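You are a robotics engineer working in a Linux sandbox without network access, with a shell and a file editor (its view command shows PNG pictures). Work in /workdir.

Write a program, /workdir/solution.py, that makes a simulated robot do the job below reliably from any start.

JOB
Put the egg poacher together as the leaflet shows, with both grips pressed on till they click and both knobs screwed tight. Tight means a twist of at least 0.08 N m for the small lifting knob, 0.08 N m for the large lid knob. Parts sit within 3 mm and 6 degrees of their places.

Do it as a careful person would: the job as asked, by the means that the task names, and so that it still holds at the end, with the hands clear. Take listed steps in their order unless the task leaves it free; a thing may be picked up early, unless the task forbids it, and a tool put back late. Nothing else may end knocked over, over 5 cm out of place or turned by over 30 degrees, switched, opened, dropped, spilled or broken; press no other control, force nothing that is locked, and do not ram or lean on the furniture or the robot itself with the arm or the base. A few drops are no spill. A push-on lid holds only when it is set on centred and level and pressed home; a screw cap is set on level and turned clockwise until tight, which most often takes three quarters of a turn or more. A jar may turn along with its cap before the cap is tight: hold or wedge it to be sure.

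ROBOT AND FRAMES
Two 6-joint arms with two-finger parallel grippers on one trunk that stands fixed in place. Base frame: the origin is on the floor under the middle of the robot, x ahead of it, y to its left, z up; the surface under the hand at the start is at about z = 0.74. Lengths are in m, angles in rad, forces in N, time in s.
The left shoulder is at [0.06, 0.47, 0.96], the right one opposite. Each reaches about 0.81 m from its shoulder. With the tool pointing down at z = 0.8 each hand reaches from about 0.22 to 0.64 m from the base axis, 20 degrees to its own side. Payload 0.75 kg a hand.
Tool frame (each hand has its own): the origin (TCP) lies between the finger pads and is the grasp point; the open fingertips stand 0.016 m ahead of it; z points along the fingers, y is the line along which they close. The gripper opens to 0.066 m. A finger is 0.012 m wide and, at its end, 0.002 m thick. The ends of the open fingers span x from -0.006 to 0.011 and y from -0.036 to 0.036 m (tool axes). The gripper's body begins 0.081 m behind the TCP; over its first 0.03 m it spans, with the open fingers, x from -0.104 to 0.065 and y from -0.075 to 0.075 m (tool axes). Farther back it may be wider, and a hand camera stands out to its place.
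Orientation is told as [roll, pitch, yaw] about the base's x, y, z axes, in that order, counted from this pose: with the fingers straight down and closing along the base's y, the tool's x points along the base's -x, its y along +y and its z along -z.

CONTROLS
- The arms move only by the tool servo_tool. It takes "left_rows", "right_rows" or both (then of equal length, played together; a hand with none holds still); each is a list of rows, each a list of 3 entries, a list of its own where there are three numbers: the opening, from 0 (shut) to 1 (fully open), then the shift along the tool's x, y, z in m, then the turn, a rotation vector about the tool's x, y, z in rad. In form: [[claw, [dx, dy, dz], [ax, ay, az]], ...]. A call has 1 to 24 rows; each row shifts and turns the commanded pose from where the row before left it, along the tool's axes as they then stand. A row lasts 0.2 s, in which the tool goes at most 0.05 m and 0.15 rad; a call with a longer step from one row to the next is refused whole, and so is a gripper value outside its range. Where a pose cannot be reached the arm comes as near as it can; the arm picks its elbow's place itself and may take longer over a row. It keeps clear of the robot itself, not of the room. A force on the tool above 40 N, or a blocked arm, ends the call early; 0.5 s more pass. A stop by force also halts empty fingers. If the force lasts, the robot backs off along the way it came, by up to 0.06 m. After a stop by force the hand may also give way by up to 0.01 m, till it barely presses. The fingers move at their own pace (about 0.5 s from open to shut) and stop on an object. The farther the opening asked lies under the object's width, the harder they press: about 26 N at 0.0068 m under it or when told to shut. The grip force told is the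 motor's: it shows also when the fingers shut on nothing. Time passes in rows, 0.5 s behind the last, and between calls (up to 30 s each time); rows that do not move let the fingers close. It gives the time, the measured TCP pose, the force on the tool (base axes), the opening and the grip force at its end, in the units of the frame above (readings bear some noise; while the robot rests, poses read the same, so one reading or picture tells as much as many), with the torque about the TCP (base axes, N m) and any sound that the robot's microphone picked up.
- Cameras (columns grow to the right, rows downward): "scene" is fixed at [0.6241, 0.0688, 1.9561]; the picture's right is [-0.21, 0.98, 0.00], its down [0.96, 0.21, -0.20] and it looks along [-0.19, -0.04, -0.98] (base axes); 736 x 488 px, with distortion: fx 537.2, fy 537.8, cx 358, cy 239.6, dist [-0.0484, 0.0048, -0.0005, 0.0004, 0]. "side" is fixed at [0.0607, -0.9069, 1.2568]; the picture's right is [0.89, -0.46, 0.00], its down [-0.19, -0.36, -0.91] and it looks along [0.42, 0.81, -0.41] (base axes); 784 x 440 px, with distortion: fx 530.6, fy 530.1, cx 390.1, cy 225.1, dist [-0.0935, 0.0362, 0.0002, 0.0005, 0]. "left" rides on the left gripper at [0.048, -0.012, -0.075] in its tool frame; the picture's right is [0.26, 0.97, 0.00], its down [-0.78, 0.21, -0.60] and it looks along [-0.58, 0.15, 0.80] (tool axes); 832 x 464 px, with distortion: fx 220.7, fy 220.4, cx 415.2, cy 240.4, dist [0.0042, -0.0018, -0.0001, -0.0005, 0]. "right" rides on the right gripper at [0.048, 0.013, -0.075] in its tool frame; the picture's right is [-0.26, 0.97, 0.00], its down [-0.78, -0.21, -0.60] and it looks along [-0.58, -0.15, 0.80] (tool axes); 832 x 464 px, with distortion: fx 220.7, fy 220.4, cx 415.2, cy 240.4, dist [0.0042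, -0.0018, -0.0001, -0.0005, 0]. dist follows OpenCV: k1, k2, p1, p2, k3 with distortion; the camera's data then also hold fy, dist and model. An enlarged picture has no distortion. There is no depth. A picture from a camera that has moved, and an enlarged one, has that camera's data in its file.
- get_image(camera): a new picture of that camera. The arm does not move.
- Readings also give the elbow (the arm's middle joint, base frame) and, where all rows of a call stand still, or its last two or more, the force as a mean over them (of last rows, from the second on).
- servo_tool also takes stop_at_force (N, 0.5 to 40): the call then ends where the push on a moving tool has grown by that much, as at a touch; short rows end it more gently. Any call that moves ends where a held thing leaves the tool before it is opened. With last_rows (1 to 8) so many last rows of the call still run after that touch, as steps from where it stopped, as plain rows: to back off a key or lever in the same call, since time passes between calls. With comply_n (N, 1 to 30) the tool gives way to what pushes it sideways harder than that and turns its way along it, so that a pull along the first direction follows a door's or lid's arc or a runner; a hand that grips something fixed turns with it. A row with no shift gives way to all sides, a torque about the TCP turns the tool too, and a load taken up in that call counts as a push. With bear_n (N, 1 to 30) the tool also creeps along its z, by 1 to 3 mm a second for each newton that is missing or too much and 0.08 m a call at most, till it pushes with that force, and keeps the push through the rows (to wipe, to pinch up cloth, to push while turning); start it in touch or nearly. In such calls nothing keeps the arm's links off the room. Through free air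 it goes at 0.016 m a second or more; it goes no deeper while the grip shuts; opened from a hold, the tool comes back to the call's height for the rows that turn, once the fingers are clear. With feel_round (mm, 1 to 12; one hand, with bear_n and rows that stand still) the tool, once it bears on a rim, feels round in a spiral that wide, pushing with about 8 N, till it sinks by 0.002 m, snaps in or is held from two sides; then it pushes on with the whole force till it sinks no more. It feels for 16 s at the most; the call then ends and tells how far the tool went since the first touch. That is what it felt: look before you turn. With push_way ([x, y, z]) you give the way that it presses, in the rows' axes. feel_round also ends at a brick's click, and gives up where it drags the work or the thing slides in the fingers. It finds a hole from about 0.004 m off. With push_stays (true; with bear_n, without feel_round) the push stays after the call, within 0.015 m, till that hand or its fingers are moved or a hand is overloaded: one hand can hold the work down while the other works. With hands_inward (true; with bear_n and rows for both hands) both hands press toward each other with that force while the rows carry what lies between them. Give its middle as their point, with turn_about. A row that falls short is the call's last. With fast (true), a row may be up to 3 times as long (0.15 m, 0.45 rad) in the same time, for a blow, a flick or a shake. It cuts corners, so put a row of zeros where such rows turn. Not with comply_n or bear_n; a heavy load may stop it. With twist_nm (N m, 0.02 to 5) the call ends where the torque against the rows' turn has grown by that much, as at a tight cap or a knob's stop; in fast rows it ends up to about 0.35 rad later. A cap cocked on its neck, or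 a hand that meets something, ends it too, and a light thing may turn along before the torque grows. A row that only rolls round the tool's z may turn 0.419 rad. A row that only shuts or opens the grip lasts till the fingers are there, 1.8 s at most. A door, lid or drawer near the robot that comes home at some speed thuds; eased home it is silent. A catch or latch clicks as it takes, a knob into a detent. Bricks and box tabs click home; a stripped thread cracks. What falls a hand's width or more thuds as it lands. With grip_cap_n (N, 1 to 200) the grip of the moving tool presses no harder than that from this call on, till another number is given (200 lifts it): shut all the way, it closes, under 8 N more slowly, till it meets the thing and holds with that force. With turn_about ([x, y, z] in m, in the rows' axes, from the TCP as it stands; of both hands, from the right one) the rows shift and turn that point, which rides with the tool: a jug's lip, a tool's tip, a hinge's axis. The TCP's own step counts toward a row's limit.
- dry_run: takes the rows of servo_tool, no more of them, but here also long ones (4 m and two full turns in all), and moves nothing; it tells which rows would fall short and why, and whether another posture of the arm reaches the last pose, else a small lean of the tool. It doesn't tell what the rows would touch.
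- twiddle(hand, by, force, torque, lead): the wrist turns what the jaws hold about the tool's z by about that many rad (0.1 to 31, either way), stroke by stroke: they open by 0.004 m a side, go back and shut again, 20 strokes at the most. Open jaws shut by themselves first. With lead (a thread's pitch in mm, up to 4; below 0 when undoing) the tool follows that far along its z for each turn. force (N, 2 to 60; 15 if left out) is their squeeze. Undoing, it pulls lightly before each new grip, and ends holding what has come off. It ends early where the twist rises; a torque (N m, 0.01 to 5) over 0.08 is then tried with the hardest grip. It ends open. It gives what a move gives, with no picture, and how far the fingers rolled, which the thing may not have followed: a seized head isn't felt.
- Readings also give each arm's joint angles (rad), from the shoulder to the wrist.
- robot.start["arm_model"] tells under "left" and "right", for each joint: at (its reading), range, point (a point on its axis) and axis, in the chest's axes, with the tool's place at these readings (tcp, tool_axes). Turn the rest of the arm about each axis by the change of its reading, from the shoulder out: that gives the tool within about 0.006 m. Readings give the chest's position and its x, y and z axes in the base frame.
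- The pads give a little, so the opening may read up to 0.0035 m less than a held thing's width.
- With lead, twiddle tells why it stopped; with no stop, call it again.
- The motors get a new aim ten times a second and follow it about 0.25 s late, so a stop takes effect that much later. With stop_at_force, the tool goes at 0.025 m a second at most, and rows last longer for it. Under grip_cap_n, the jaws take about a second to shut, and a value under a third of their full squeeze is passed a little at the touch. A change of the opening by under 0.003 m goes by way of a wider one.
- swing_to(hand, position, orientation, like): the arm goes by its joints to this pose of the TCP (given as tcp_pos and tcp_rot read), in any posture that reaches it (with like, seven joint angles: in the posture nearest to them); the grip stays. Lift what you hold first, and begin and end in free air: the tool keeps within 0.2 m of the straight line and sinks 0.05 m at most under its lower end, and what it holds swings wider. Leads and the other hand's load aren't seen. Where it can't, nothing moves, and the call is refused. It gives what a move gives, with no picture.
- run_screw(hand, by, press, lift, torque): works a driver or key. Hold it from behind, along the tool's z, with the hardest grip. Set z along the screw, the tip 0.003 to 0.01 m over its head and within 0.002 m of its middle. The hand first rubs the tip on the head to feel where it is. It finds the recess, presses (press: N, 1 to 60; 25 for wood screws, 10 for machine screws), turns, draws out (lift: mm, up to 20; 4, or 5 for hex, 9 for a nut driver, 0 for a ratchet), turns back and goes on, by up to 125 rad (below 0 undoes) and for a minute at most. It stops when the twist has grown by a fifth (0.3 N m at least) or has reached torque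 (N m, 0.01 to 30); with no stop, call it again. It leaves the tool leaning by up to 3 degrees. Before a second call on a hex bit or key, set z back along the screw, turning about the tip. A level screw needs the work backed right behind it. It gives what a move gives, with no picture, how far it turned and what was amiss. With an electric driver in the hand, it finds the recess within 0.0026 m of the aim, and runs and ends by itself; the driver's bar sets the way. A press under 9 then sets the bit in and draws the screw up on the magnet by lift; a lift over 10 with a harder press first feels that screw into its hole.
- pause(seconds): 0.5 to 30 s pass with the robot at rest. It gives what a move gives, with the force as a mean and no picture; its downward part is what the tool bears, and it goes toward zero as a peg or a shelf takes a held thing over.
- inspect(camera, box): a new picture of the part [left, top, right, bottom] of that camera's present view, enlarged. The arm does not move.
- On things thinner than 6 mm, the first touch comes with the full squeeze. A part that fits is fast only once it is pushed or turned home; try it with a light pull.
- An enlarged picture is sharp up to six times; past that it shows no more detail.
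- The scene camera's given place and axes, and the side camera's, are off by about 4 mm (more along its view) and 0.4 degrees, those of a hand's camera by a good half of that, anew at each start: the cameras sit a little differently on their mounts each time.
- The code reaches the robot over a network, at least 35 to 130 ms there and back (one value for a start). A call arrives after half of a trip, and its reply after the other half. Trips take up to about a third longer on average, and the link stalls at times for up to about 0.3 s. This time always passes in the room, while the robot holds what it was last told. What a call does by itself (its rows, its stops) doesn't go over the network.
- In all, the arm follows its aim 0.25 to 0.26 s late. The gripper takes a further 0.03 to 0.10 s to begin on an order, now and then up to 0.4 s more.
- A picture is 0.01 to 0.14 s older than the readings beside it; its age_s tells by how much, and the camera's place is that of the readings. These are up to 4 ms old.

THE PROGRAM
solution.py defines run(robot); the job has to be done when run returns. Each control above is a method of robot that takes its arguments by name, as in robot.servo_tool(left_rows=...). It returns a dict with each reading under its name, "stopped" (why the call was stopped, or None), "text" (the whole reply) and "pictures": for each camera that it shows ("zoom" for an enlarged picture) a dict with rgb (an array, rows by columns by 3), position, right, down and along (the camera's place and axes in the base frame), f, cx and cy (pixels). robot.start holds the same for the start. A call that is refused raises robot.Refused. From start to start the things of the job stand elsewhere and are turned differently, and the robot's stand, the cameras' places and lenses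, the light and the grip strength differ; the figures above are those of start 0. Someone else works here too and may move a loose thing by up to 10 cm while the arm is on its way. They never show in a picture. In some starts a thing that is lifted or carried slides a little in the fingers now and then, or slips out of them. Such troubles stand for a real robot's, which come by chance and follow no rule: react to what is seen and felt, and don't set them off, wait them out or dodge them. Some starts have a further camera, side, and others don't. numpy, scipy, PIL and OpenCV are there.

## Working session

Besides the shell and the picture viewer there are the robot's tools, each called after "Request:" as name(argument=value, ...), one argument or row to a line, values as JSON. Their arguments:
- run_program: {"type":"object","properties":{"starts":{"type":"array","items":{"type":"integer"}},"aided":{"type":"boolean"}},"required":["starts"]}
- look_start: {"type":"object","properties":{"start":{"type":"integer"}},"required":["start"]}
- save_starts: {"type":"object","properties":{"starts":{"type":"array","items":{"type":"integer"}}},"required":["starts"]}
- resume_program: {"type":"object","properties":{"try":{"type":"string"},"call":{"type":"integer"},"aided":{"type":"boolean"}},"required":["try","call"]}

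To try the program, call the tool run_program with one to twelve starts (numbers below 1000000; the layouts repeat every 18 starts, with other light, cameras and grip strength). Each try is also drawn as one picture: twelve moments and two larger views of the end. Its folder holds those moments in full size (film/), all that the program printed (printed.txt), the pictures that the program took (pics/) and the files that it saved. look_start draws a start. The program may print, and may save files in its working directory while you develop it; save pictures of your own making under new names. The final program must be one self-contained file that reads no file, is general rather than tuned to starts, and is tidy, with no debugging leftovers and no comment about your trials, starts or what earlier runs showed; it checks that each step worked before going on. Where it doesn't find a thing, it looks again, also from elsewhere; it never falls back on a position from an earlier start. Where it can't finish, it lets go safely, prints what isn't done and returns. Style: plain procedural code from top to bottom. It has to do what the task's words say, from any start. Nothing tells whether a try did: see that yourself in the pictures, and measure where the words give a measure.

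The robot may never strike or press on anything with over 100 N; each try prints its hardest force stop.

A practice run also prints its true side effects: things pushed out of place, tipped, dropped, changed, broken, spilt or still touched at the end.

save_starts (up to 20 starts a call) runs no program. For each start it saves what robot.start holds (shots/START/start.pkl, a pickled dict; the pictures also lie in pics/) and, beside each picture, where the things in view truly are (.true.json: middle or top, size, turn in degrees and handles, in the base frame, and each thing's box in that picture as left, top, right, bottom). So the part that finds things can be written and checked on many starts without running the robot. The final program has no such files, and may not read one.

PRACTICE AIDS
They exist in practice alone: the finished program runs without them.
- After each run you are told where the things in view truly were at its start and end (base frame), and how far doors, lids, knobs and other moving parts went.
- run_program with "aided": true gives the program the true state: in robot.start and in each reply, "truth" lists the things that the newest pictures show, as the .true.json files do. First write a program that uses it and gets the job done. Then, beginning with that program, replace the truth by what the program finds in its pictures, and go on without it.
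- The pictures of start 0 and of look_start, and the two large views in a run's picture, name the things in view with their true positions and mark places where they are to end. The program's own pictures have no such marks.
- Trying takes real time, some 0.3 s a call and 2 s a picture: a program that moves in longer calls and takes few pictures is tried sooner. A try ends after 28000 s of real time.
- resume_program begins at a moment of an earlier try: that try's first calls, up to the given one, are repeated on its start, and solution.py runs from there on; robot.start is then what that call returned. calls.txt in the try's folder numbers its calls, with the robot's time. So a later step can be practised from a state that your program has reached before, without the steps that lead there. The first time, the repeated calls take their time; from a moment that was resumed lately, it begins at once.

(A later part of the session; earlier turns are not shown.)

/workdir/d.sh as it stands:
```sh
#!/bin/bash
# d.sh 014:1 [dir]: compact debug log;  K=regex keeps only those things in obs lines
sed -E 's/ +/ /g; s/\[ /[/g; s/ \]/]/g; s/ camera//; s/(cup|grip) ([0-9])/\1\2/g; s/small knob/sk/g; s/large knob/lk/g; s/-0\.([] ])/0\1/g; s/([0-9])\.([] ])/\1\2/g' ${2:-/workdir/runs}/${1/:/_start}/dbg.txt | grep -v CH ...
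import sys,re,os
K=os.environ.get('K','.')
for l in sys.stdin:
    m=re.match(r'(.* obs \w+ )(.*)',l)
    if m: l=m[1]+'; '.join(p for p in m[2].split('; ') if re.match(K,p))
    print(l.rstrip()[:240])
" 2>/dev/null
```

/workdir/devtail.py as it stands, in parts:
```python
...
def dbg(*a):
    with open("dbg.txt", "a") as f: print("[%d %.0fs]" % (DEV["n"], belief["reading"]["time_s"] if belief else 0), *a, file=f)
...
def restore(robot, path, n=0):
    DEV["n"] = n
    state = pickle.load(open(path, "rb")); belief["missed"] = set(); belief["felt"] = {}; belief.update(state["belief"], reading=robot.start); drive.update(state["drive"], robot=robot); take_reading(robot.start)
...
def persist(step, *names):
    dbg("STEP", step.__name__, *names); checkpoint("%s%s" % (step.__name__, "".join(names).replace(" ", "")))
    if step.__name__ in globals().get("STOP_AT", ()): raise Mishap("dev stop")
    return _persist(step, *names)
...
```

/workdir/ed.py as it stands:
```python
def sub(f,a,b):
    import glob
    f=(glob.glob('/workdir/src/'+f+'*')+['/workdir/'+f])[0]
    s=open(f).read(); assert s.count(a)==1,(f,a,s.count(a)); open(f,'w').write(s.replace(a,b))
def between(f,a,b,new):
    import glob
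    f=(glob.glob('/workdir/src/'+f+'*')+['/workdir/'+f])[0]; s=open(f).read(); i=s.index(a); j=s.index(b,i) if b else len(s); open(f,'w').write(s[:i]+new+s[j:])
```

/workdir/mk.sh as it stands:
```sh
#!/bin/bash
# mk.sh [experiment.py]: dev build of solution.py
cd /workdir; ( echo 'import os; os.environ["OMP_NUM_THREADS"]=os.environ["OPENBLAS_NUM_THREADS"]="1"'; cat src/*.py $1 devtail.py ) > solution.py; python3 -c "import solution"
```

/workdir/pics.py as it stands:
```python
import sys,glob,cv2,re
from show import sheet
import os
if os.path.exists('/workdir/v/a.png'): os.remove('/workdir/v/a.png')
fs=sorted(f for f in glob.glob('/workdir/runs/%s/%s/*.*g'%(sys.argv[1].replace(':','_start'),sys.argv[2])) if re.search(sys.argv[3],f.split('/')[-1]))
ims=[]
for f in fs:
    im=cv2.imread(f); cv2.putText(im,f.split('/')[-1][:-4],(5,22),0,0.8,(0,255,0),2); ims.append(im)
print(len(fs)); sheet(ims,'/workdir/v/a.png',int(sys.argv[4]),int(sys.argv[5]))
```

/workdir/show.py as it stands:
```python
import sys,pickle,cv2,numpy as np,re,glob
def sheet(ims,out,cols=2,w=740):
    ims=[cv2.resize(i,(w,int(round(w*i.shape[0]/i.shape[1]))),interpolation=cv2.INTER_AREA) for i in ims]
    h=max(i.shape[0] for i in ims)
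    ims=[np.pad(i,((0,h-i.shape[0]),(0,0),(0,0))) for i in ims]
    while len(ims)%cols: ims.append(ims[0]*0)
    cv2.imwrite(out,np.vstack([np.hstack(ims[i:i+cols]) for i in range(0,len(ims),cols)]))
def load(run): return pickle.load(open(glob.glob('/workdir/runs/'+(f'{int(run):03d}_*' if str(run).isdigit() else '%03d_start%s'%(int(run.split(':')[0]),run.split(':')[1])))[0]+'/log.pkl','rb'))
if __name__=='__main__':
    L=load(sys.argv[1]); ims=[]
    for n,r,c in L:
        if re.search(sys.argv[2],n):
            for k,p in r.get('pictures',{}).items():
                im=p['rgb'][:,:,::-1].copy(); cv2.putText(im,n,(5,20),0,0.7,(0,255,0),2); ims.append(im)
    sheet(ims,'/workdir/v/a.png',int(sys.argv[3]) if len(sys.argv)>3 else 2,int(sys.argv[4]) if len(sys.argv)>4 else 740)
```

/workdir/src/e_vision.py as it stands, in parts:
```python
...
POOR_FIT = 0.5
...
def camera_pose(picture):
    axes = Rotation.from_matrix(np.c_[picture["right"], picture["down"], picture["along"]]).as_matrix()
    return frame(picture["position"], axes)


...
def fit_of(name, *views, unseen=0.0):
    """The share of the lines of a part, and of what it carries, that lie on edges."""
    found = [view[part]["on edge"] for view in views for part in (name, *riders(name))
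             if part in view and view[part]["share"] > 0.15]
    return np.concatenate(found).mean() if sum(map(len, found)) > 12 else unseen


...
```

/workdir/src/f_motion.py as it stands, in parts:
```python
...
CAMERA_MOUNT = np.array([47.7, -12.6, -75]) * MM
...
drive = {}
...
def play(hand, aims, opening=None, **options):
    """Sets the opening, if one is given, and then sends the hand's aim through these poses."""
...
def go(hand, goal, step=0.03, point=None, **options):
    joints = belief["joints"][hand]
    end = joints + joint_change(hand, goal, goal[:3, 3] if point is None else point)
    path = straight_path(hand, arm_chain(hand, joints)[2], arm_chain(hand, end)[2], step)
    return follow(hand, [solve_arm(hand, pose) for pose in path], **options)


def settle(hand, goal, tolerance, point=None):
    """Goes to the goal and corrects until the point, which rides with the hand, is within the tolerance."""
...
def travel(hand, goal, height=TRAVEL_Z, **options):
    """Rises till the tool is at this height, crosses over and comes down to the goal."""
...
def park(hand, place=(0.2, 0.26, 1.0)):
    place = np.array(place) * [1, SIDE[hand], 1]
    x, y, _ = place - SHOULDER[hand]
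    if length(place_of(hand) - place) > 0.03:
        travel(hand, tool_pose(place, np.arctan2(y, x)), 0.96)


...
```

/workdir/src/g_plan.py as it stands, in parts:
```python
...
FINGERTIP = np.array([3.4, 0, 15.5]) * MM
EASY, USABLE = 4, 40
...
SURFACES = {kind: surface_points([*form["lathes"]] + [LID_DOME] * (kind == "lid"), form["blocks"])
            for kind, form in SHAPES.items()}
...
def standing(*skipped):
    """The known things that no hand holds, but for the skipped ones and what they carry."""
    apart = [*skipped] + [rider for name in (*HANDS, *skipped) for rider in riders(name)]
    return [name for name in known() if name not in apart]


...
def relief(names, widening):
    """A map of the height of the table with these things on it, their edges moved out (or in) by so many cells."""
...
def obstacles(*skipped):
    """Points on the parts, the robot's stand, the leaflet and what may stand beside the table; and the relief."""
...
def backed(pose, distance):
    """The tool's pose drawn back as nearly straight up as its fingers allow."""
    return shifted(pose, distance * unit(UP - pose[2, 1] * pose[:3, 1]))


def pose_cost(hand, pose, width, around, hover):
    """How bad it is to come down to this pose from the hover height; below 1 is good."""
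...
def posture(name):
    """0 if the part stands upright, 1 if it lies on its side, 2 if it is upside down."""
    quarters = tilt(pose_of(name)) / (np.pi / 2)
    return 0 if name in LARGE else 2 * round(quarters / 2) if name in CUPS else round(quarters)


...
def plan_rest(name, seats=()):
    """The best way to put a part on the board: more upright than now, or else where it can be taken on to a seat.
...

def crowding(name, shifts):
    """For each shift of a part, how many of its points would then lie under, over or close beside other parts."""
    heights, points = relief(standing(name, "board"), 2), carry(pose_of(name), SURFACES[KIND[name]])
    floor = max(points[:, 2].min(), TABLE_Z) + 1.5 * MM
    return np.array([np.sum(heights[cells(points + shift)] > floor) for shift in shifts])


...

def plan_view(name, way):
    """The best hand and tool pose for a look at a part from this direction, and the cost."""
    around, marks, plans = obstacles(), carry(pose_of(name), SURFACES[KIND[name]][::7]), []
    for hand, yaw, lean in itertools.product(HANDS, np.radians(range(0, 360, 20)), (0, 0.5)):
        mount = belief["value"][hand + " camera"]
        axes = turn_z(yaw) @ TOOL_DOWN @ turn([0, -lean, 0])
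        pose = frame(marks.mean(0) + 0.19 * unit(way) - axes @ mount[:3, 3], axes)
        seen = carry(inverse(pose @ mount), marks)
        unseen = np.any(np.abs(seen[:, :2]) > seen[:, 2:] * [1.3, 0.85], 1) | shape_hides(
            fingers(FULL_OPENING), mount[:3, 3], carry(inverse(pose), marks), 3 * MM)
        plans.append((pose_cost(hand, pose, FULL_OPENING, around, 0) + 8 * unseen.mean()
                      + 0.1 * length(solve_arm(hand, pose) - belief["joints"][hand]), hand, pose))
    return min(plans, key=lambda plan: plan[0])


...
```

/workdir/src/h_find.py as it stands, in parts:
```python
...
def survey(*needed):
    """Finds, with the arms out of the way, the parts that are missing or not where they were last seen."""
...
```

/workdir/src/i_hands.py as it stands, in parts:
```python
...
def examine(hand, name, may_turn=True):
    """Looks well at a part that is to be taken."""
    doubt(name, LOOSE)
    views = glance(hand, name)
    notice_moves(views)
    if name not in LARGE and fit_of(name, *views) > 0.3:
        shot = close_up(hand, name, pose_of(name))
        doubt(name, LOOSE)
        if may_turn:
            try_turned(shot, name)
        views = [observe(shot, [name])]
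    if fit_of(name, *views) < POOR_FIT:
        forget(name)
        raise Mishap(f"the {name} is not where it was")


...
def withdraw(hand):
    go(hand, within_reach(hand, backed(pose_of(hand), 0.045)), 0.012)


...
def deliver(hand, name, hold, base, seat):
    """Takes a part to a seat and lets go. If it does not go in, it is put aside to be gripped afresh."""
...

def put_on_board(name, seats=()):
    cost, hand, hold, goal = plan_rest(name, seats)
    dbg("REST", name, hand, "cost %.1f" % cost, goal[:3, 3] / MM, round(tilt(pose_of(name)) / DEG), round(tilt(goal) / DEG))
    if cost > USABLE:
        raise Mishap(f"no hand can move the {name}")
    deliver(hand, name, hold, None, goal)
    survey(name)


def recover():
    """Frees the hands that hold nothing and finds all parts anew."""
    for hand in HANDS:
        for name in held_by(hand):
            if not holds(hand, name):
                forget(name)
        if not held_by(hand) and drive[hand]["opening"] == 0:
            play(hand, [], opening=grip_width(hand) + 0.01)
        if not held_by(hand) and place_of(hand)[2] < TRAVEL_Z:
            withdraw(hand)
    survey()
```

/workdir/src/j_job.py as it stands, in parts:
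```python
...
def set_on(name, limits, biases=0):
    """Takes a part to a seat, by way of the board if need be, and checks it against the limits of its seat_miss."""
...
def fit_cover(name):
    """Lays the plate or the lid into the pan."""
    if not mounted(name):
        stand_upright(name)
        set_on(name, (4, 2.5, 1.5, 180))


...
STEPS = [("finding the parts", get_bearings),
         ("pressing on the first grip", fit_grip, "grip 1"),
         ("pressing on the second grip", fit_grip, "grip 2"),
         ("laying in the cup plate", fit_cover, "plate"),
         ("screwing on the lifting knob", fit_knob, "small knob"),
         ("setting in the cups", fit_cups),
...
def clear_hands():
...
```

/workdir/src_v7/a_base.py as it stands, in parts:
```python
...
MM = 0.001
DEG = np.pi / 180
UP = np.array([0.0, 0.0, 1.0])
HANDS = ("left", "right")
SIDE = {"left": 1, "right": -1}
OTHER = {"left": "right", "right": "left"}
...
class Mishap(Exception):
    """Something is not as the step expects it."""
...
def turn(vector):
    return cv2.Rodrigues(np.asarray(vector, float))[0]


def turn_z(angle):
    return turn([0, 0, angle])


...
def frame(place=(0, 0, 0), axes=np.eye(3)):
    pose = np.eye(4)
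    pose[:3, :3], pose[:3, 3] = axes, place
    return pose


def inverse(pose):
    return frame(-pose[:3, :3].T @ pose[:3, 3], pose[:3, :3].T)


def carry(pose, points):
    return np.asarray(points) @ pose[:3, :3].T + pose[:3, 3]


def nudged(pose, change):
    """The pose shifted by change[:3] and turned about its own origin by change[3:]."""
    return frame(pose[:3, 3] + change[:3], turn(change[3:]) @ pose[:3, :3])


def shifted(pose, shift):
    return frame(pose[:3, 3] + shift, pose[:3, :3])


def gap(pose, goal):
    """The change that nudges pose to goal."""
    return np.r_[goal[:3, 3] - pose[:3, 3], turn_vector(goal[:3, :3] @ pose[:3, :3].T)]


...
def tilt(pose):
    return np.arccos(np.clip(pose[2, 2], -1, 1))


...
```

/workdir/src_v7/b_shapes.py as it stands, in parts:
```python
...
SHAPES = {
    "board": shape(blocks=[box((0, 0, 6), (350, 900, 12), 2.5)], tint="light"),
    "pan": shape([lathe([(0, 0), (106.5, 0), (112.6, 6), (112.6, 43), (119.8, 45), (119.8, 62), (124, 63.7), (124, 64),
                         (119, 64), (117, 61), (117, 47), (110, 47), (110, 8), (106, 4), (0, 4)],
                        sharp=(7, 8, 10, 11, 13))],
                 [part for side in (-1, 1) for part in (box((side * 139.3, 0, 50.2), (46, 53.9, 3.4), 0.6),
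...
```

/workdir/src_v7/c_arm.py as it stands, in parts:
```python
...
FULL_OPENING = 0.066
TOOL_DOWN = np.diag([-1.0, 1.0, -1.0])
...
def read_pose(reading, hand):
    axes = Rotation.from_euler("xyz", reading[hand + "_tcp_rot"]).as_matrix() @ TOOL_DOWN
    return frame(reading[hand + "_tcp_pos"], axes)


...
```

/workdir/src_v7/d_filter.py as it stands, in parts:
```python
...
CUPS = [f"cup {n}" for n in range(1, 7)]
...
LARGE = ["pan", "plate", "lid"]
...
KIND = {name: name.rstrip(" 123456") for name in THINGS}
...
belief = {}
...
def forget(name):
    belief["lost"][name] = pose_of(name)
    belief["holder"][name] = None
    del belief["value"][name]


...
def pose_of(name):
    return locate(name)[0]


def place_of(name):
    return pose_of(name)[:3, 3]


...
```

```bash
cd /workdir; cp -r src src_v8; ./d.sh 023:37 | grep -n 'STEP fit_lid'; K='pan|lid' ./d.sh 023:37 | awk '/STEP fit_lid/{p=1} /STEP fit_knob lk/{p=0} p' | grep -v -E 'other|cand' | cut -c1-170 | head -48
```

```text
411:[486 728s] STEP fit_lid
[486 728s] STEP fit_lid
[486 728s] PLAN lid right cost 0.5 pitch 35
[488 734s] obs sceneZ lid 0.92/5 d[-0.2 2.3 0.9 2.1 3.6 0.2]
[489 734s] obs right lid 0.68/4
[491 736s] obs sceneZ lid 0.93/5
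[492 736s] obs right lid 0.71/4
[494 739s] lift [0 0 20]
[496 741s] obs sceneZ lid 0.96/5
[497 741s] obs right lid 0.81/3
[497 741s] inhand [-0.85 0.45 0.43 -0.64 -0.85 0.02] 0.0214
[500 748s] obs sceneZ pan 0.75/2; lid 0.95/5 d[0.1 0.1 -3.6 -0.1 -0.5 0.1]
[501 748s] obs right pan 0.83/1; lid 0.81/3 d[0.4 -0.1 -1.1 0.2 -0.2 -0.1]
[503 750s] obs sceneZ pan 0.74/2; lid 0.95/5
[504 750s] obs right pan 0.80/1; lid 0.70/3
[513 761s] lined d [-0.1 0.8 11.7 0.5 0.4 -0.1] F [-1.7, -0.2, -4.1] [0.03, -0.02, -0.03] w 0.0214
[514 763s] enter d [1.3 1.2 8 0.5 -0.1 0.2] F [0.7, 0.5, -2.1] [-0.09, 0.06, -0.06] w 0.0214
[515 764s] enter d [1.9 -0.6 4.8 0.1 -0.1 -0.1] F [-1.9, -2.4, -3.5] [0.02, -0.02, 0.02] w 0.0214
[516 766s] push3 d [0.7 -1 0.9 -0.1 0.1 -0.1] F [0.9, 0.7, 0.5] [-0.17, -0.08, -0.09] w 0.0214
[517 766s] obs sceneZ pan 0.82/2; lid 0.89/5
[518 766s] obs right lid 0.70/3
[518 766s] seated d [1.6 -0.5 0.8 0 0.1 -0.1] F [0.9, 0.7, 0.5] [-0.17, -0.08, -0.09] w 0.0214
[521 770s] obs sceneZ pan 0.70/2; lid 0.88/6 d[-1 0.8 -0.1 -0.7 -2 -0.4]
[522 770s] obs right pan 0.67/0; lid 0.75/4 d[-0.1 0.2 -0.5 0.3 0.4 2.3]
[522 770s] MISS lid [0.54 0.32 1.55 1.78]
[522 770s] MISHAP the lid does not sit in its place
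[528 777s] REST lid left cost 0.4 [364.03 386.86 752] 2 0
[531 786s] obs sceneZ pan 0.69/1; lid 0.90/4
[532 786s] obs left pan 0.77/0; lid 0.74/4
[534 788s] obs sceneZ pan 0.71/1; lid 0.91/4
[535 788s] obs left pan 0.87/0; lid 0.74/4
[539 794s] lift [0 0 20]
[541 796s] obs sceneZ pan 0.75/1; lid 0.95/5 d[1.4 -1.9 0.2 -0.1 0.9 0]
[542 796s] obs left pan 0.94/0; lid 0.85/2
[542 796s] inhand [-1.91 -0.56 1.37 0.52 0.58 0.14] 0.0213
[545 804s] obs sceneZ lid 0.96/6
[546 804s] obs left lid 0.88/3
[548 806s] obs sceneZ lid 0.96/6
[549 806s] obs left lid 0.87/3
[550 808s] lined d [-0.7 0.1 9.5 0.2 0.1 -0.1] F [-1.0, -0.9, -1.8] [0.02, 0.08, -0.05] w 0.0213
[551 809s] enter d [-0.9 0.3 5.9 0.1 0.3 -0.1] F [-0.4, 0.4, -1.3] [0.07, 0.08, 0.0] w 0.0213
[552 810s] push0 d [0.4 -0.3 -0.6 -0.3 0 -0.3] F [0.2, 0.4, -2.0] [0.05, 0.1, -0.01] w 0.0213
[558 819s] find lid 0.95 (array([364., 387., 751]), 0, 5, 12)
[561 819s] obs sceneZ pan 0.94/2
[562 819s] obs sceneZ pan 0.93/1
[563 819s] obs sceneZ pan 0.90/1
[564 819s] obs sceneZ pan 0.96/1
[565 819s] obs sceneZ pan 0.90/3
[566 819s] obs sceneZ pan 0.96/1
```

View /workdir/runs/023_start47/film.png

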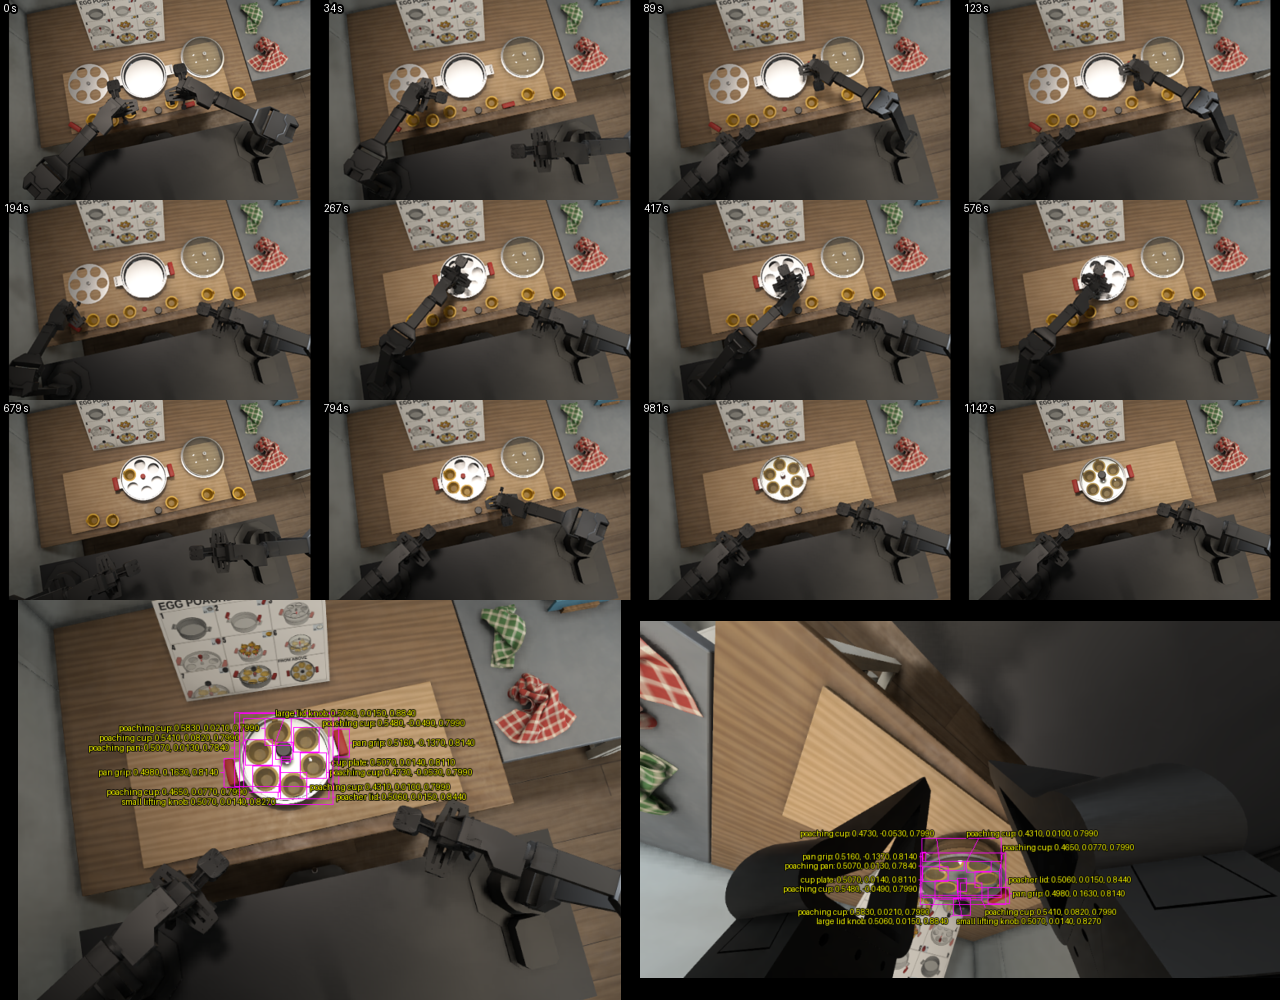

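```bash
cd /workdir && ./d.sh 023:47 | grep -E 'find cup[23]|other cup[23]|MISHAP|PLAN cup|cand cup2' | cut -c1-130;  K='cup2' ./d.sh 023:47 | grep -B5 'MISHAP the cup2' | cut -c1-150; for s in 23 40 51; do ./d.sh 023:$s | grep -B3 'MISHAP the cup' | grep other| cut -c1-100; done; cat runs/023_*/dbg.txt | grep 'other cup' | awk '$7>0.3' | sed -E 's/ +/ /g' | cut -c1-70 | head -30
```

```text
[10 6s] cand cup2 0.91 [334 224 753] 23
[10 6s] find cup2 0.91 (array([334., 223., 757]), -11, 23, 12)
[11 6s] find cup3 0.84 (array([349., 317., 752]), -46, 1, 0)
[123 162s] MISHAP the cup2 is not where it was
[392 589s] PLAN cup3 left cost 1.3 pitch 20
[395 596s] other cup3 0.81 0.99 [0 0 135] 0
[395 596s] MISHAP the cup3 lies otherwise than planned
[408 604s] PLAN cup6 left cost 1.3 pitch 20
[441 644s] PLAN cup2 left cost 0.7 pitch -15
[444 650s] other cup2 0.72 0.00 [0 0 0] 9
[444 650s] MISHAP the cup2 lies otherwise than planned
[456 658s] PLAN cup2 left cost 0.6 pitch 20
[460 669s] other cup2 0.49 0.00 [-1 0 5] 8
[460 669s] MISHAP the cup2 is not where it was
[465 679s] cand cup2 0.95 [329 218 751] 1
[465 679s] find cup2 0.95 (array([329., 218., 752]), -32, 1, 0)
[472 679s] PLAN cup2 left cost 0.6 pitch 20
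[476 690s] other cup2 0.98 0.00 [0 0 0] 0
[479 693s] other cup2 0.98 0.00 [0 0 0] 0
[526 744s] PLAN cup3 left cost 0.6 pitch 5
[529 750s] other cup3 0.98 0.00 [0 0 0] 0
[532 752s] other cup3 0.97 0.00 [0 0 0] 0
[561 784s] PLAN cup5 right cost 0.5 pitch -10
[593 823s] PLAN cup4 right cost 2.0 pitch 20
[650 896s] PLAN cup1 right cost 1.8 pitch 25
[118 153s] obs left cup2 0.42/7
[119 153s] other grip2 0.99 0.76 [61 66 0] 0
[119 153s] obs leftZ
[120 153s] VIEW grip2 left cost 0.3 [0.38 0.38 0.84]
[123 162s] obs left cup2 0.18/3
[123 162s] MISHAP the cup2 is not where it was
--
[441 644s] CUPS cup1 1.7 right; cup2 0.7 left; cup3 0.7 left; cup4 0.6 right; cup5 0.8 right | [1.9 -0.1 0.6 0.3]
[441 644s] PLAN cup2 left cost 0.7 pitch -15
[443 650s] obs left cup2 0.89/6 d[4.5 -1 2.3 0.5 0.4 -15.3]
[444 650s] other cup2 0.72 0.00 [0 0 0] 9
[444 650s] obs leftZ cup2 0.73/6 d[0.4 -0.5 1.1 -0.3 0.2 -0.1]
[444 650s] MISHAP the cup2 lies otherwise than planned
[456 658s] CUPS cup1 1.6 right; cup2 0.6 left; cup3 0.6 left; cup4 0.5 right; cup5 0.7 right | [1.9 0 0.7 0.3]
[456 658s] PLAN cup2 left cost 0.6 pitch 20
[459 669s] obs left cup2 0.59/8 d[-1.3 0.9 -0.3 0.1 0.6 0.4]
[460 669s] other cup2 0.49 0.00 [-1 0 5] 8
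[460 669s] obs leftZ cup2 0.49/8
[460 669s] MISHAP the cup2 is not where it was
[365 522s] other cup2 0.84 0.99 [0 0 -135] 0
[365 522s] MISHAP the cup2 lies otherwise than planned
[316 492s] other cup3 0.84 0.99 [0 0 95] 0
[316 492s] MISHAP the cup3 lies otherwise than planned
[458 611s] other cup4 0.81 0.98 [0 0 -55] 0
[458 611s] MISHAP the cup4 lies otherwise than planned
[332 470s] other cup 5 0.97 0.92 [ -0. 0. -30.] 0
[365 522s] other cup 2 0.84 0.99 [ 0. 0. -135.] 0
[382 541s] other cup 2 0.98 1.00 [-0. -0. 10.] 0
[429 607s] other cup 4 0.98 0.92 [ 0. -0. -10.] 0
[281 435s] other cup 6 0.98 0.94 [ 0. 0. 10.] 0
[316 492s] other cup 3 0.84 0.99 [ 0. -0. 95.] 0
[395 596s] other cup 3 0.81 0.99 [ 0. -0. 135.] 0
[658 909s] other cup 1 0.97 0.90 [ 0. -0. -10.] 0
[458 611s] other cup 4 0.81 0.98 [ 0. 0. -55.] 0
```

```bash
cd /workdir && python3 - <<'E'
import glob,re,collections,numpy as np
D=collections.defaultdict(list)
for d in glob.glob('runs/02[13]_*/dbg.txt'):
    for l in open(d):
        m=re.search(r'other (cup|grip|small knob|large knob) ?\d? (\d\.\d\d)',l)
        if m: D[m[1]].append(float(m[2]))
        m=re.search(r'\] find (cup|grip|small knob|large knob|pan|plate|lid|board) ?\d? (\d\.\d\d) \(.*\), (-?\d+), (\d+), (\d+)',l)
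        if m: D['find '+m[1]].append(float(m[2])); D['tilt '+m[1]].append(-int(m[4]))
for k,v in sorted(D.items()): print(k,len(v),np.sort(v)[:10],np.median(v))
E
for d in runs/023_*; do echo -n "${d#runs/023_} "; grep -c 'lined' $d/dbg.txt | tr '\n' ' '; grep FINAL $d/dbg.txt | sed -E 's/ +/ /g; s/.*FINAL//; s/(cup|grip) [0-9] //g; s/\[ /[/g; s/ \]/]/g; s/-0\. /0 /g; s/([0-9])\. /\1 /g' | cut -c1-260; done
```

```text
cup 330 [0.49 0.72 0.77 0.81 0.81 0.81 0.84 0.84 0.84 0.86] 0.98
find board 24 [0.72 0.73 0.77 0.77 0.78 0.78 0.78 0.79 0.81 0.81] 0.82
find cup 161 [0.82 0.84 0.84 0.84 0.85 0.85 0.88 0.88 0.9  0.91] 0.98
find grip 57 [0.79 0.81 0.85 0.85 0.87 0.89 0.89 0.9  0.91 0.92] 0.99
find large knob 25 [0.83 0.87 0.88 0.88 0.89 0.9  0.9  0.9  0.91 0.91] 0.93
find lid 26 [0.9  0.91 0.92 0.92 0.94 0.94 0.94 0.94 0.95 0.95] 0.95
find pan 24 [0.9  0.92 0.92 0.92 0.92 0.93 0.94 0.94 0.94 0.94] 0.94
find plate 24 [0.88 0.88 0.88 0.89 0.89 0.89 0.9  0.9  0.9  0.91] 0.91
find small knob 24 [0.88 0.89 0.92 0.93 0.94 0.95 0.95 0.95 0.96 0.96] 0.965
grip 52 [0.63 0.65 0.74 0.75 0.78 0.84 0.89 0.92 0.94 0.94] 0.99
large knob 46 [0.71 0.72 0.72 0.74 0.74 0.75 0.75 0.76 0.77 0.77] 0.795
small knob 48 [0.82 0.85 0.85 0.86 0.88 0.88 0.89 0.89 0.9  0.91] 0.945
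tilt board 24 [-1 -1 -1 -1 -1 -1 -1 -1 -1 -1] -1.0
tilt cup 161 [-23  -1  -1  -1  -1  -1  -1  -1  -1  -1] 0.0
tilt grip 57 [-101 -101  -90  -90  -90  -90  -89  -89  -89  -88] -1.0
tilt large knob 25 [-1 -1 -1 -1 -1 -1 -1 -1 -1 -1] -1.0
tilt lid 26 [-6 -6 -6 -6 -6 -6 -5 -5 -5 -5] -0.5
tilt pan 24 [-1 -1  0  0  0  0  0  0  0  0] 0.0
tilt plate 24 [0 0 0 0 0 0 0 0 0 0] 0.0
tilt small knob 24 [-1 -1 -1 -1 -1 -1  0  0  0  0] 0.0
start18 12  plate [0.6 0.1 0.2 0.1]; lid [1.5 0.2 0.1 0.5]; [0.4 0.2 0.2 0.2]; [0.5 0.4 0.6 0.3]; [0.5 0.3 0.1 0.6]; [0.8 0 0.1 1.1]; [0.8 -0.1 0.1 0.7]; [1.5 0.1 0.1 0.1]; [0.7 0.2 0.1 0.4]; [0.9 0.3 0.1 0.8]; small knob [0.1 -0.2 0.3 0.]; large knob [0.1 0.2 0.2 0.] sk
start21 12  plate [1.4 -0.1 0.2 1.4]; lid [1.3 0.2 0.1 2.8]; [0.4 0.3 0.6 0.3]; [0.2 0.3 0.6 0.4]; [1.5 0.3 0.1 0.2]; [0.7 0.1 0.2 0.3]; [0.9 -0.1 0.4 1.6]; [1.7 0.3 0 0.7]; [0.9 0.1 0.5 0.2]; [0.9 0.1 0.3 0.8]; small knob [0.1 -0.2 0.2 0.]; large knob [0 0.2 0.1 0.] ske
start23 14  plate [1.1 0 0.2 0.5]; lid [1.5 0.3 0 5.6]; [0.2 0.6 0.1 0.1]; [0.4 0.2 0.8 0.6]; [1.9 -0.7 2.5 0.3]; [0.8 0.3 0.2 0.6]; [0.8 0.2 0.1 0.1]; [0.9 0.4 0.1 0.1]; [1.4 0 0.1 0.]; [1.1 0.2 0.2 0.1]; small knob [0.1 -0.1 0.2 0.]; large knob [0.1 0.1 0.2 0.] skew -0
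start24 14  plate [1.2 0.1 0.1 0.3]; lid [1.2 0.2 0.2 1.5]; [0.3 0.3 0.5 0.4]; [0.3 0.5 0.2 0.5]; [2.3 0 0.1 0.]; [0.8 0.2 0.2 0.1]; [1.1 0.1 0.1 0.6]; [0.6 0.5 0.3 0.4]; [0.4 0.1 0.1 0.4]; [0.6 0 0.4 0.4]; small knob [0.1 -0.2 0.3 0.]; large knob [0.2 0.3 0 0.] skew -0.
start28 21  plate [0.9 0.1 0.2 0.1]; lid [1.4 0.2 0.1 0.6]; [0.3 0.5 0.3 0.1]; [0.1 0.5 0.3 0.3]; [0.9 0.2 0.2 0.]; [0.8 0.2 0.2 0.1]; [0.9 0.4 0.1 0.3]; [1.2 0.1 0.1 1.3]; [0.8 0.4 0.5 0.4]; [1.2 0 0.3 1.6]; small knob [0.2 -0.1 0.3 0.]; large knob [0 0.2 0.1 0.] skew -
start30 12  plate [1.2 0.1 0.1 0.6]; lid [1.1 0.3 0 5.3]; [0.3 0.2 0.5 0.1]; [0.1 0.6 0.3 0.3]; [0.8 0.2 0.3 0.2]; [0.7 0.2 0.1 0.8]; [1.6 0.1 0.1 0.1]; [0.9 0.1 0.2 0.6]; [0.4 0.4 0.9 1.5]; [1.2 0.1 0.1 3.7]; small knob [0.1 -0.2 0.1 0.]; large knob [0.1 0.2 0.1 0.] ske
start35 12  plate [1.3 0.1 0.1 1.]; lid [1.6 0.2 0.1 3.3]; [0.4 0.4 0.5 0.7]; [0.1 0.4 1.1 0.6]; [0.8 0.3 0.1 0.5]; [0.7 0.2 0.3 0.1]; [0.5 0.3 0.2 0.6]; [1.1 0.1 0.2 1.8]; [0.5 0.1 0.1 3.1]; [0.9 0.1 0.2 0.5]; small knob [0 -0.2 0.1 0.]; large knob [0.1 0.3 0.1 0.] skew
start37 16  plate [1.1 0.1 0.2 0.5]; lid [1.3 0.3 0.1 3.5]; [0.1 0.3 0.6 0.3]; [0.5 0.5 1 0.6]; [0.8 0.2 0.3 0.1]; [0.8 0.4 0.2 0.1]; [0.8 0.1 0.1 1.]; [1.6 0.4 0.1 0.4]; [0.4 0.3 0.1 1.1]; [0.5 0.2 0.2 0.5]; small knob [0.2 -0.1 0.3 0.]; large knob [0 0.3 0.1 0.] skew -
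start40 15  plate [1.4 0.2 0.1 0.3]; lid [1.4 0.3 0.1 2.1]; [0.3 0.7 0.5 0.]; [0.5 0 0.2 0.2]; [0.7 0.2 0.2 2.7]; [0.8 0.7 0.2 0.7]; [2.1 0.1 0.1 0.8]; [1.2 0.3 0.2 0.8]; [1.3 0.1 0.8 1.6]; [0.9 0 0.2 1.1]; small knob [0.1 -0.1 0.3 0.]; large knob [0.1 0.3 0.2 0.] skew -
start45 14  plate [0.2 0.1 0.2 0.2]; lid [1.1 0.4 0.1 7.1]; [0.5 0.3 0.4 0.3]; [0.6 0.5 0.6 0.]; [0.5 0.2 0.1 1.1]; [0.4 0.2 0.2 0.2]; [0.9 0.3 0.1 0.8]; [1.1 0 0.1 0.2]; [0.8 0.1 0.3 0.8]; [0.9 0.4 0.4 0.1]; small knob [0.1 -0.2 0.2 0.]; large knob [0.1 0.2 0.1 0.] skew
start47 21  plate [0.7 0 0.1 0.1]; lid [1.7 0 0.3 4.3]; [0.3 0.5 1 0.5]; [0.3 0.3 0.5 0.2]; [0.4 0.4 0.2 0.7]; [0.6 0.2 0.1 0.2]; [0.7 0.3 0.3 1.8]; [0.9 0.2 0.4 0.7]; [0.2 0.1 0.2 0.]; [2.1 0.5 0.3 0.]; small knob [0.1 -0.1 0.1 0.]; large knob [0.3 0.4 0.1 0.] skew -0.1
start51 17  plate [1.3 0.1 0.3 0.5]; lid [0.7 0.3 0.1 3.4]; [0.1 0.5 0.9 0.4]; [0.3 0.6 0.1 0.1]; [0.5 -0.1 0 0.3]; [0.9 0.3 0.1 0.2]; [1 0.3 0.2 1.1]; [1.2 -0.1 0.2 0.1]; [1.1 0 0.2 0.6]; [1 1.1 1.2 2.8]; small knob [0.1 -0.2 0.4 0.]; large knob [0.1 0.3 0.1 0.] skew -0
```

```bash
cd /workdir && cat > /tmp/ed4.py <<'E'
import sys; sys.path.insert(0,'/workdir')
from ed import *
sub('j_','set_on(name, (4, 2.5, 1.5, 180))','set_on(name, (4, 2.5, 2.2, 180))')
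sub('i_','''    if fit_of(name, *views) < POOR_FIT:
        forget(name)''','''    if fit_of(name, *views) < (0.75 if name in CUPS and name not in belief["lost"] else POOR_FIT):
        forget(name)''')
sub('g_','''def crowding(name, shifts):''','''def crowding(name, shifts, skipped=("board",)):''')
sub('g_','relief(standing(name, "board"), 2), carry','relief(standing(name, *skipped), 2), carry')
sub('g_','''def plan_view(name, way):''','''def plan_push(name):
    """How shut fingers best push a part toward free room: the cost, the hand, its first pose and its shift."""
    points, around, plans = carry(pose_of(name), SURFACES[KIND[name]]), obstacles(name), []
    foot = np.r_[carry(pose_of(name), SHAPES[KIND[name]]["middle"])[:2], points[:, 2].min() + 8 * MM]
    for angle in np.radians(range(0, 360, 20)):
        way, hollow = turn_z(angle)[:, 0], name in CUPS and not posture(name)
        start = foot + 4 * MM * UP if hollow else foot + way * (np.min((points - foot) @ way) - 9 * MM)
        blocked = crowding(name, np.outer([0.02, 0.04], way), ()).sum() / len(points)
        outward = np.abs((foot + 0.04 * way - place_of("board"))[:2] / [0.15, 0.42]).max()
        for hand, yaw, pitch in itertools.product(HANDS, range(0, 360, 45), (0, 20, 40)):
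            axes = turn_z(angle + yaw * DEG) @ TOOL_DOWN @ turn([0, -pitch * DEG, 0])
            pose, shift = frame(start - axes @ FINGERTIP, axes), (0.058 if hollow else 0.046) * way
            cost = sum(pose_cost(hand, shifted(pose, step), 0, around, 0.04) for step in (0, shift))
            plans.append((cost + 30 * blocked + 3 * outward ** 2 + (pitch / 60) ** 2, hand, pose, shift))
    return min(plans, key=lambda plan: plan[0])


def plan_view(name, way):''')
between('i_','def put_on_board(','def recover','''def push_free(name):
    """Pushes a small part that no hand can grip out into the open."""
    cost, hand, pose, shift = plan_push(name)
    dbg("PUSH", name, hand, "cost %.1f" % cost, place_of(name) / MM, shift / MM)
    if cost > USABLE or name in LARGE or belief["holder"][name]:
        raise Mishap(f"no hand can move the {name}")
    hold = inverse(frame(place_of(name))) @ pose
    park(OTHER[hand])
    travel(hand, backed(pose, 0.07), opening=0.03)
    examine(hand, name, may_turn=False)
    pose = frame(place_of(name)) @ hold
    go(hand, backed(pose, 0.04), opening=0)
    settle(hand, pose, 2 * MM)
    go(hand, shifted(pose, shift), 0.005)
    forget(name)
    go(hand, shifted(pose, 0.85 * shift), 0.005)
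    withdraw(hand)
    play(hand, [], opening=0.03)


def put_on_board(name, seats=()):
    cost, hand, hold, goal = plan_rest(name, seats)
    dbg("REST", name, hand, "cost %.1f" % cost, goal[:3, 3] / MM, round(tilt(pose_of(name)) / DEG), round(tilt(goal) / DEG))
    if cost > USABLE:
        push_free(name)
    else:
        deliver(hand, name, hold, None, goal)
    survey(name)


''')
E
python3 /tmp/ed4.py; ./mk.sh; for s in 5 12 10 3; do grep -n -E 'CHECKPOINT|DROP |MISHAP' runs/022_start$s/dbg.txt | cut -c1-70 | head -14 | tail -8; echo; done; cat e_*.py | grep -n resume_at | head -3; ls e*.py
```

```text
143:[171 223s] CHECKPOINT fit_knobsmallknob call 171
280:[319 482s] CHECKPOINT fit_cups call 319
299:[344 510s] MISHAP the cup 2 is not where it was
369:[451 626s] DROP cup 3 0.65 [435.05  74.98 834.04]
370:[453 628s] MISHAP test drop
462:[580 776s] MISHAP no hand can move the cup 3
478:[612 815s] MISHAP no hand can move the cup 3
494:[642 851s] MISHAP no hand can move the cup 3

83:[111 139s] MISHAP no hand can move the grip 1
94:[139 168s] MISHAP no hand can move the grip 1
105:[167 196s] MISHAP no hand can move the grip 1
116:[195 225s] MISHAP no hand can move the grip 1
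127:[223 254s] MISHAP no hand can move the grip 1
138:[251 283s] MISHAP no hand can move the grip 1
149:[279 311s] MISHAP no hand can move the grip 1
160:[307 340s] MISHAP no hand can move the grip 1

113:[162 203s] MISHAP no hand can move the grip 1
124:[190 231s] MISHAP no hand can move the grip 1
135:[218 260s] MISHAP no hand can move the grip 1
146:[246 288s] MISHAP no hand can move the grip 1
157:[274 316s] MISHAP no hand can move the grip 1
168:[302 344s] MISHAP no hand can move the grip 1
179:[330 372s] MISHAP no hand can move the grip 1
190:[358 400s] MISHAP no hand can move the grip 1

144:[158 197s] MISHAP test drop
257:[295 447s] CHECKPOINT fit_cups call 295
330:[389 548s] DROP cup 4 0.4 [395.87 217.78 797.63]
331:[391 550s] MISHAP test drop
340:[408 560s] MISHAP no hand can move the cup 4
349:[422 560s] MISHAP no hand can move the cup 4
358:[436 560s] MISHAP no hand can move the cup 4
367:[450 560s] MISHAP no hand can move the cup 4

e.py
e1.py
e2.py
e3.py
e4.py
e5.py
e6.py
e7.py
e8.py
e9.py
e_drop.py
e_tmp.py
ed.py
el.py
```

```bash
cd /workdir && cat >> devtail.py <<'E'
def resume_any(robot, run, ck, n):
    """restores an earlier checkpoint, brings aims up to call n, and starts with a recovery"""
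    import glob, re
    d = glob.glob('/workdir/runs/%s' % run)[0]
    restore(robot, d + '/ck_%s.pkl' % ck, n)
    f = open(d + '/rec.pkl', 'rb'); first = int(re.search(r'CHECKPOINT %s call (\d+)' % ck, open(d + '/dbg.txt').read())[1])
    for i in range(n + 1):
        name, kw, r = pickle.load(f)
        for h in HANDS if i == 0 else ():
            tool, camera = read_pose(r, h), camera_pose(r["pictures"][h]); mount = frame(CAMERA_MOUNT * [1, SIDE[h], 1], tool[:3, :3].T @ camera[:3, :3])
            drive[h].update(mount=mount, bias=gap(tool @ mount, camera)[:3])
        for h in HANDS:
            for claw, s, t in kw.get(h + '_rows', []) if i > first else []:
                a = drive[h]['aim']; drive[h].update(aim=nudged(a, np.r_[a[:3, :3] @ s, a[:3, :3] @ t]), opening=claw * FULL_OPENING)
    recover()
    k = [i for i, e in enumerate(STEPS) if e[1].__name__ + "".join(e[2:]).replace(" ", "") == ck][0]
    try:
        for e in STEPS[k:k + 1]: persist(*e[1:])
    except Mishap as m: print(m)
    clear_hands()
E
echo 'def run(robot): resume_any(robot, "022_start12", "fit_gripgrip1", 83)' > e.py; ./mk.sh e.py
```

```text
(no output)
```

Request:
resume_program(
  try="022_start12",
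  call=83,
)

```text
start 12: the program ran to its end; ended at 749 s after 434 calls; force stops 0; side effects: none; picture: runs/024_start12/film.png
truly, at the start (base frame, m): poaching pan middle [0.512, 0.025, 0.784], turned -89.0 degrees; cup plate middle [0.559, 0.359, 0.764], turned 6.0 degrees; poaching cup middle [0.315, 0.371, 0.776], turned 67.0 degrees; poaching cup middle [0.315, 0.259, 0.776], turned 176.0 degrees; poaching cup middle [0.323, 0.08, 0.776], turned -143.0 degrees; poaching cup middle [0.31, -0.096, 0.776], turned -3.0 degrees; poaching cup middle [0.342, -0.192, 0.776], turned -89.0 degrees; poaching cup middle [0.334, -0.289, 0.776], turned -99.0 degrees; poacher lid middle [0.528, -0.382, 0.787], turned 92.0 degrees; pan grip middle [0.351, 0.568, 0.751], turned 135.0 degrees; pan grip middle [0.315, -0.373, 0.763], turned 114.0 degrees; small lifting knob middle [0.42, -0.181, 0.765], turned 68.0 degrees; large lid knob middle [0.335, 0.176, 0.766], turned -80.0 degrees; long beech board middle [0.467, 0.025, 0.746], turned -89.0 degrees
truly, at the end (base frame, m): poaching pan middle [0.512, 0.025, 0.784], turned -89.0 degrees; cup plate middle [0.559, 0.359, 0.764], turned 6.0 degrees; poaching cup middle [0.315, 0.371, 0.776], turned 67.0 degrees; poaching cup middle [0.315, 0.259, 0.776], turned 176.0 degrees; poaching cup middle [0.323, 0.08, 0.776], turned -143.0 degrees; poaching cup middle [0.31, -0.096, 0.776], turned -3.0 degrees; poaching cup middle [0.342, -0.192, 0.776], turned -89.0 degrees; poaching cup middle [0.334, -0.288, 0.776], turned -99.0 degrees; poacher lid middle [0.532, -0.383, 0.787], turned 92.0 degrees; pan grip middle [0.351, 0.568, 0.751], turned 135.0 degrees; pan grip middle [-0.082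, 0.185, 0.059], turned 33.0 degrees; small lifting knob middle [0.42, -0.181, 0.765], turned 68.0 degrees; large lid knob middle [0.335, 0.176, 0.766], turned -80.0 degrees; long beech board middle [0.467, 0.025, 0.746], turned -89.0 degrees
Trying again: stopped in row 8 (right hand): the held thing left the tool; the commanded pose is now the measured one.
Trying again: the grip 1 is not where it was.
Trying again: the grip 1 is not where it was.
Trying again: the grip 1 is not where it was.
Trying again: the grip 1 is not where it was.
Trying again: the grip 1 is not where it was.
Trying again: the grip 1 is not where it was.
Trying again: the grip 1 is not where it was.
Trying again: the grip 1 is not where it was.
the grip 1 is not where it was
```

```bash
cd /workdir && K='grip1' ./d.sh 024:12 | grep -v cand | cut -c1-210 | head -50; python3 pics.py 024:12 ov '.' 3 1500 >/dev/null; ls runs/024_start12/ov | head -20 | tr '\n' ' '
```

```text
[93 122s] find grip1 0.97 (array([386., -299., 752]), -17, 1, 29)
[102 122s] STEP fit_grip grip1
[102 122s] VIEW grip1 right cost 0.1 [0.33 -0.28 0.84]
[105 133s] obs right grip1 0.94/6
[106 133s] other grip1 0.98 0.74 [27 86 -1] 1
[106 133s] obs rightZ grip1 0.98/7
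[107 133s] VIEW grip1 right cost 0.2 [0.45 -0.37 0.84]
[110 140s] obs right grip1 1.00/10 d[-1.4 -0.2 0.1 -0.2 -0.2 -0.3]
[111 140s] other grip1 0.97 0.77 [27 86 0] 0
[111 140s] obs rightZ grip1 0.97/10
[112 140s] FACES [([-1.0, 0.3, -0.0], 0.15), ([-0.0, -0.0, 1.0], 0.01), ([1.0, -0.3, 0.0], 0.04), ([-0.0, 0.0, 1.0], 0.01)]
[112 140s] REST grip1 None cost inf [419.04 228.09 751.16] 0 0
[112 140s] PUSH grip1 right cost 2.4 [384.24 -298.75 751.97] [7.99 -45.3 0]
[115 153s] obs right grip1 1.00/7
[116 153s] obs rightZ grip1 1.00/7
[129 172s] find grip1 0.96 (array([399., -354., 751]), -22, 0, 10)
[141 172s] VIEW grip1 right cost 0.1 [0.33 -0.28 0.84]
[144 185s] obs right grip1 0.98/10 d[0 0.9 0.5 1.2 0.5 0.2]
[145 185s] other grip1 0.95 0.76 [33 84 1] 1
[145 185s] obs rightZ grip1 0.94/10
[146 185s] VIEW grip1 right cost 0.3 [0.46 -0.43 0.84]
[149 194s] obs right grip1 0.94/7
[150 194s] other grip1 0.99 0.69 [34 84 1] 1
[150 194s] obs rightZ grip1 0.99/8
[151 194s] FACES [([-0.9, 0.4, 0.0], 0.02), ([0.0, -0.0, 1.0], 0.01), ([0.9, -0.4, -0.0], 0.06), ([0.0, -0.0, 1.0], 0.01)]
[151 194s] PLAN grip1 right cost 2.3 pitch 45
[154 204s] obs right grip1 0.99/8
[155 204s] obs rightZ grip1 0.99/8
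[157 206s] obs right grip1 0.99/10
[158 206s] obs rightZ grip1 0.99/10
[161 210s] lift [-10 0 5]
[162 211s] lift [0 0 20]
[164 213s] obs right grip1 0.93/7 d[3.1 -1.3 -0.6 -0.4 0.2 1]
[164 213s] inhand [4.01 0.16 1.43 -1.01 1.2 0.02] 0.0253
[165 213s] >> servo_tool None ["right hand out of reach, approached as far as the arm can: row 9 (row 9: the arm can't take that pose from this posture; short by 0.018 m and 0.052 rad)"]
[166 216s] obs sceneZ grip1 1.00/3 d[0.2 -0.2 1.6 0 -0.4 -0.1]
[167 216s] obs right grip1 0.88/8 d[0.8 -0.4 -1.1 -0.5 -0.2 0.2]
[170 223s] obs sceneZ
[171 223s] obs right grip1 0.94/7 d[-3.8 -0.1 1 -0.2 -0.6 1.1]
[172 223s] obs rightZ grip1 0.99/8
[175 234s] >> servo_tool None ['right hand out of reach, approached as far as the arm can: row 10 (row 10: joint 4 at its end (1 is at the shoulder); short by 0.019 m and 0.105 rad)']
[176 237s] >> servo_tool None ['right hand out of reach, approached as far as the arm can: row 6 (row 6: joint 4 at its end (1 is at the shoulder); short by 0.023 m and 0.07 rad)']
[177 239s] >> servo_tool None ['right hand out of reach, approached as far as the arm can: row 1 (row 1: joint 4 at its end (1 is at the shoulder); short by 0.009 m and 0.07 rad)']
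[182 259s] lined d [-271.2 136.7 85.9 53 27.5 67.6] F [0.6, 0.4, 2.3] [-0.08, -0.01, 0.0] w 0.0249
[188 291s] enter d [-263.7 158.2 163.5 70.4 30 62.8] F [3.2, 2.6, -2.2] [0.02, 0.01, 0.1] w 0.0249
[195 326s] enter d [-266.8 158.5 162.1 70.1 29.9 63] F [2.3, 2.8, -2.9] [0.01, 0.03, 0.11] w 0.0249
[202 362s] enter d [-270.6 157.3 159.5 70 31 63.2] F [3.4, 2.9, -2.4] [0.02, 0.03, 0.06] w 0.0249
[205 371s] obs sceneZ grip1 0.68/2 d[-2.4 12.7 -0.2 -4 -0.8 9.9]
[206 371s] obs right grip1 0.97/8 d[-6.7 -16.2 -3.9 0.5 0.3 -4]
[207 371s] obs rightZ grip1 1.00/7
105.jpg 106.jpg 110.jpg 111.jpg 115.jpg 116.jpg 144.jpg 145.jpg 149.jpg 150.jpg 154.jpg 155.jpg 157.jpg 158.jpg 164.jpg 166.jpg 167.jpg 170.jpg 171.jpg 172.jpg 
```

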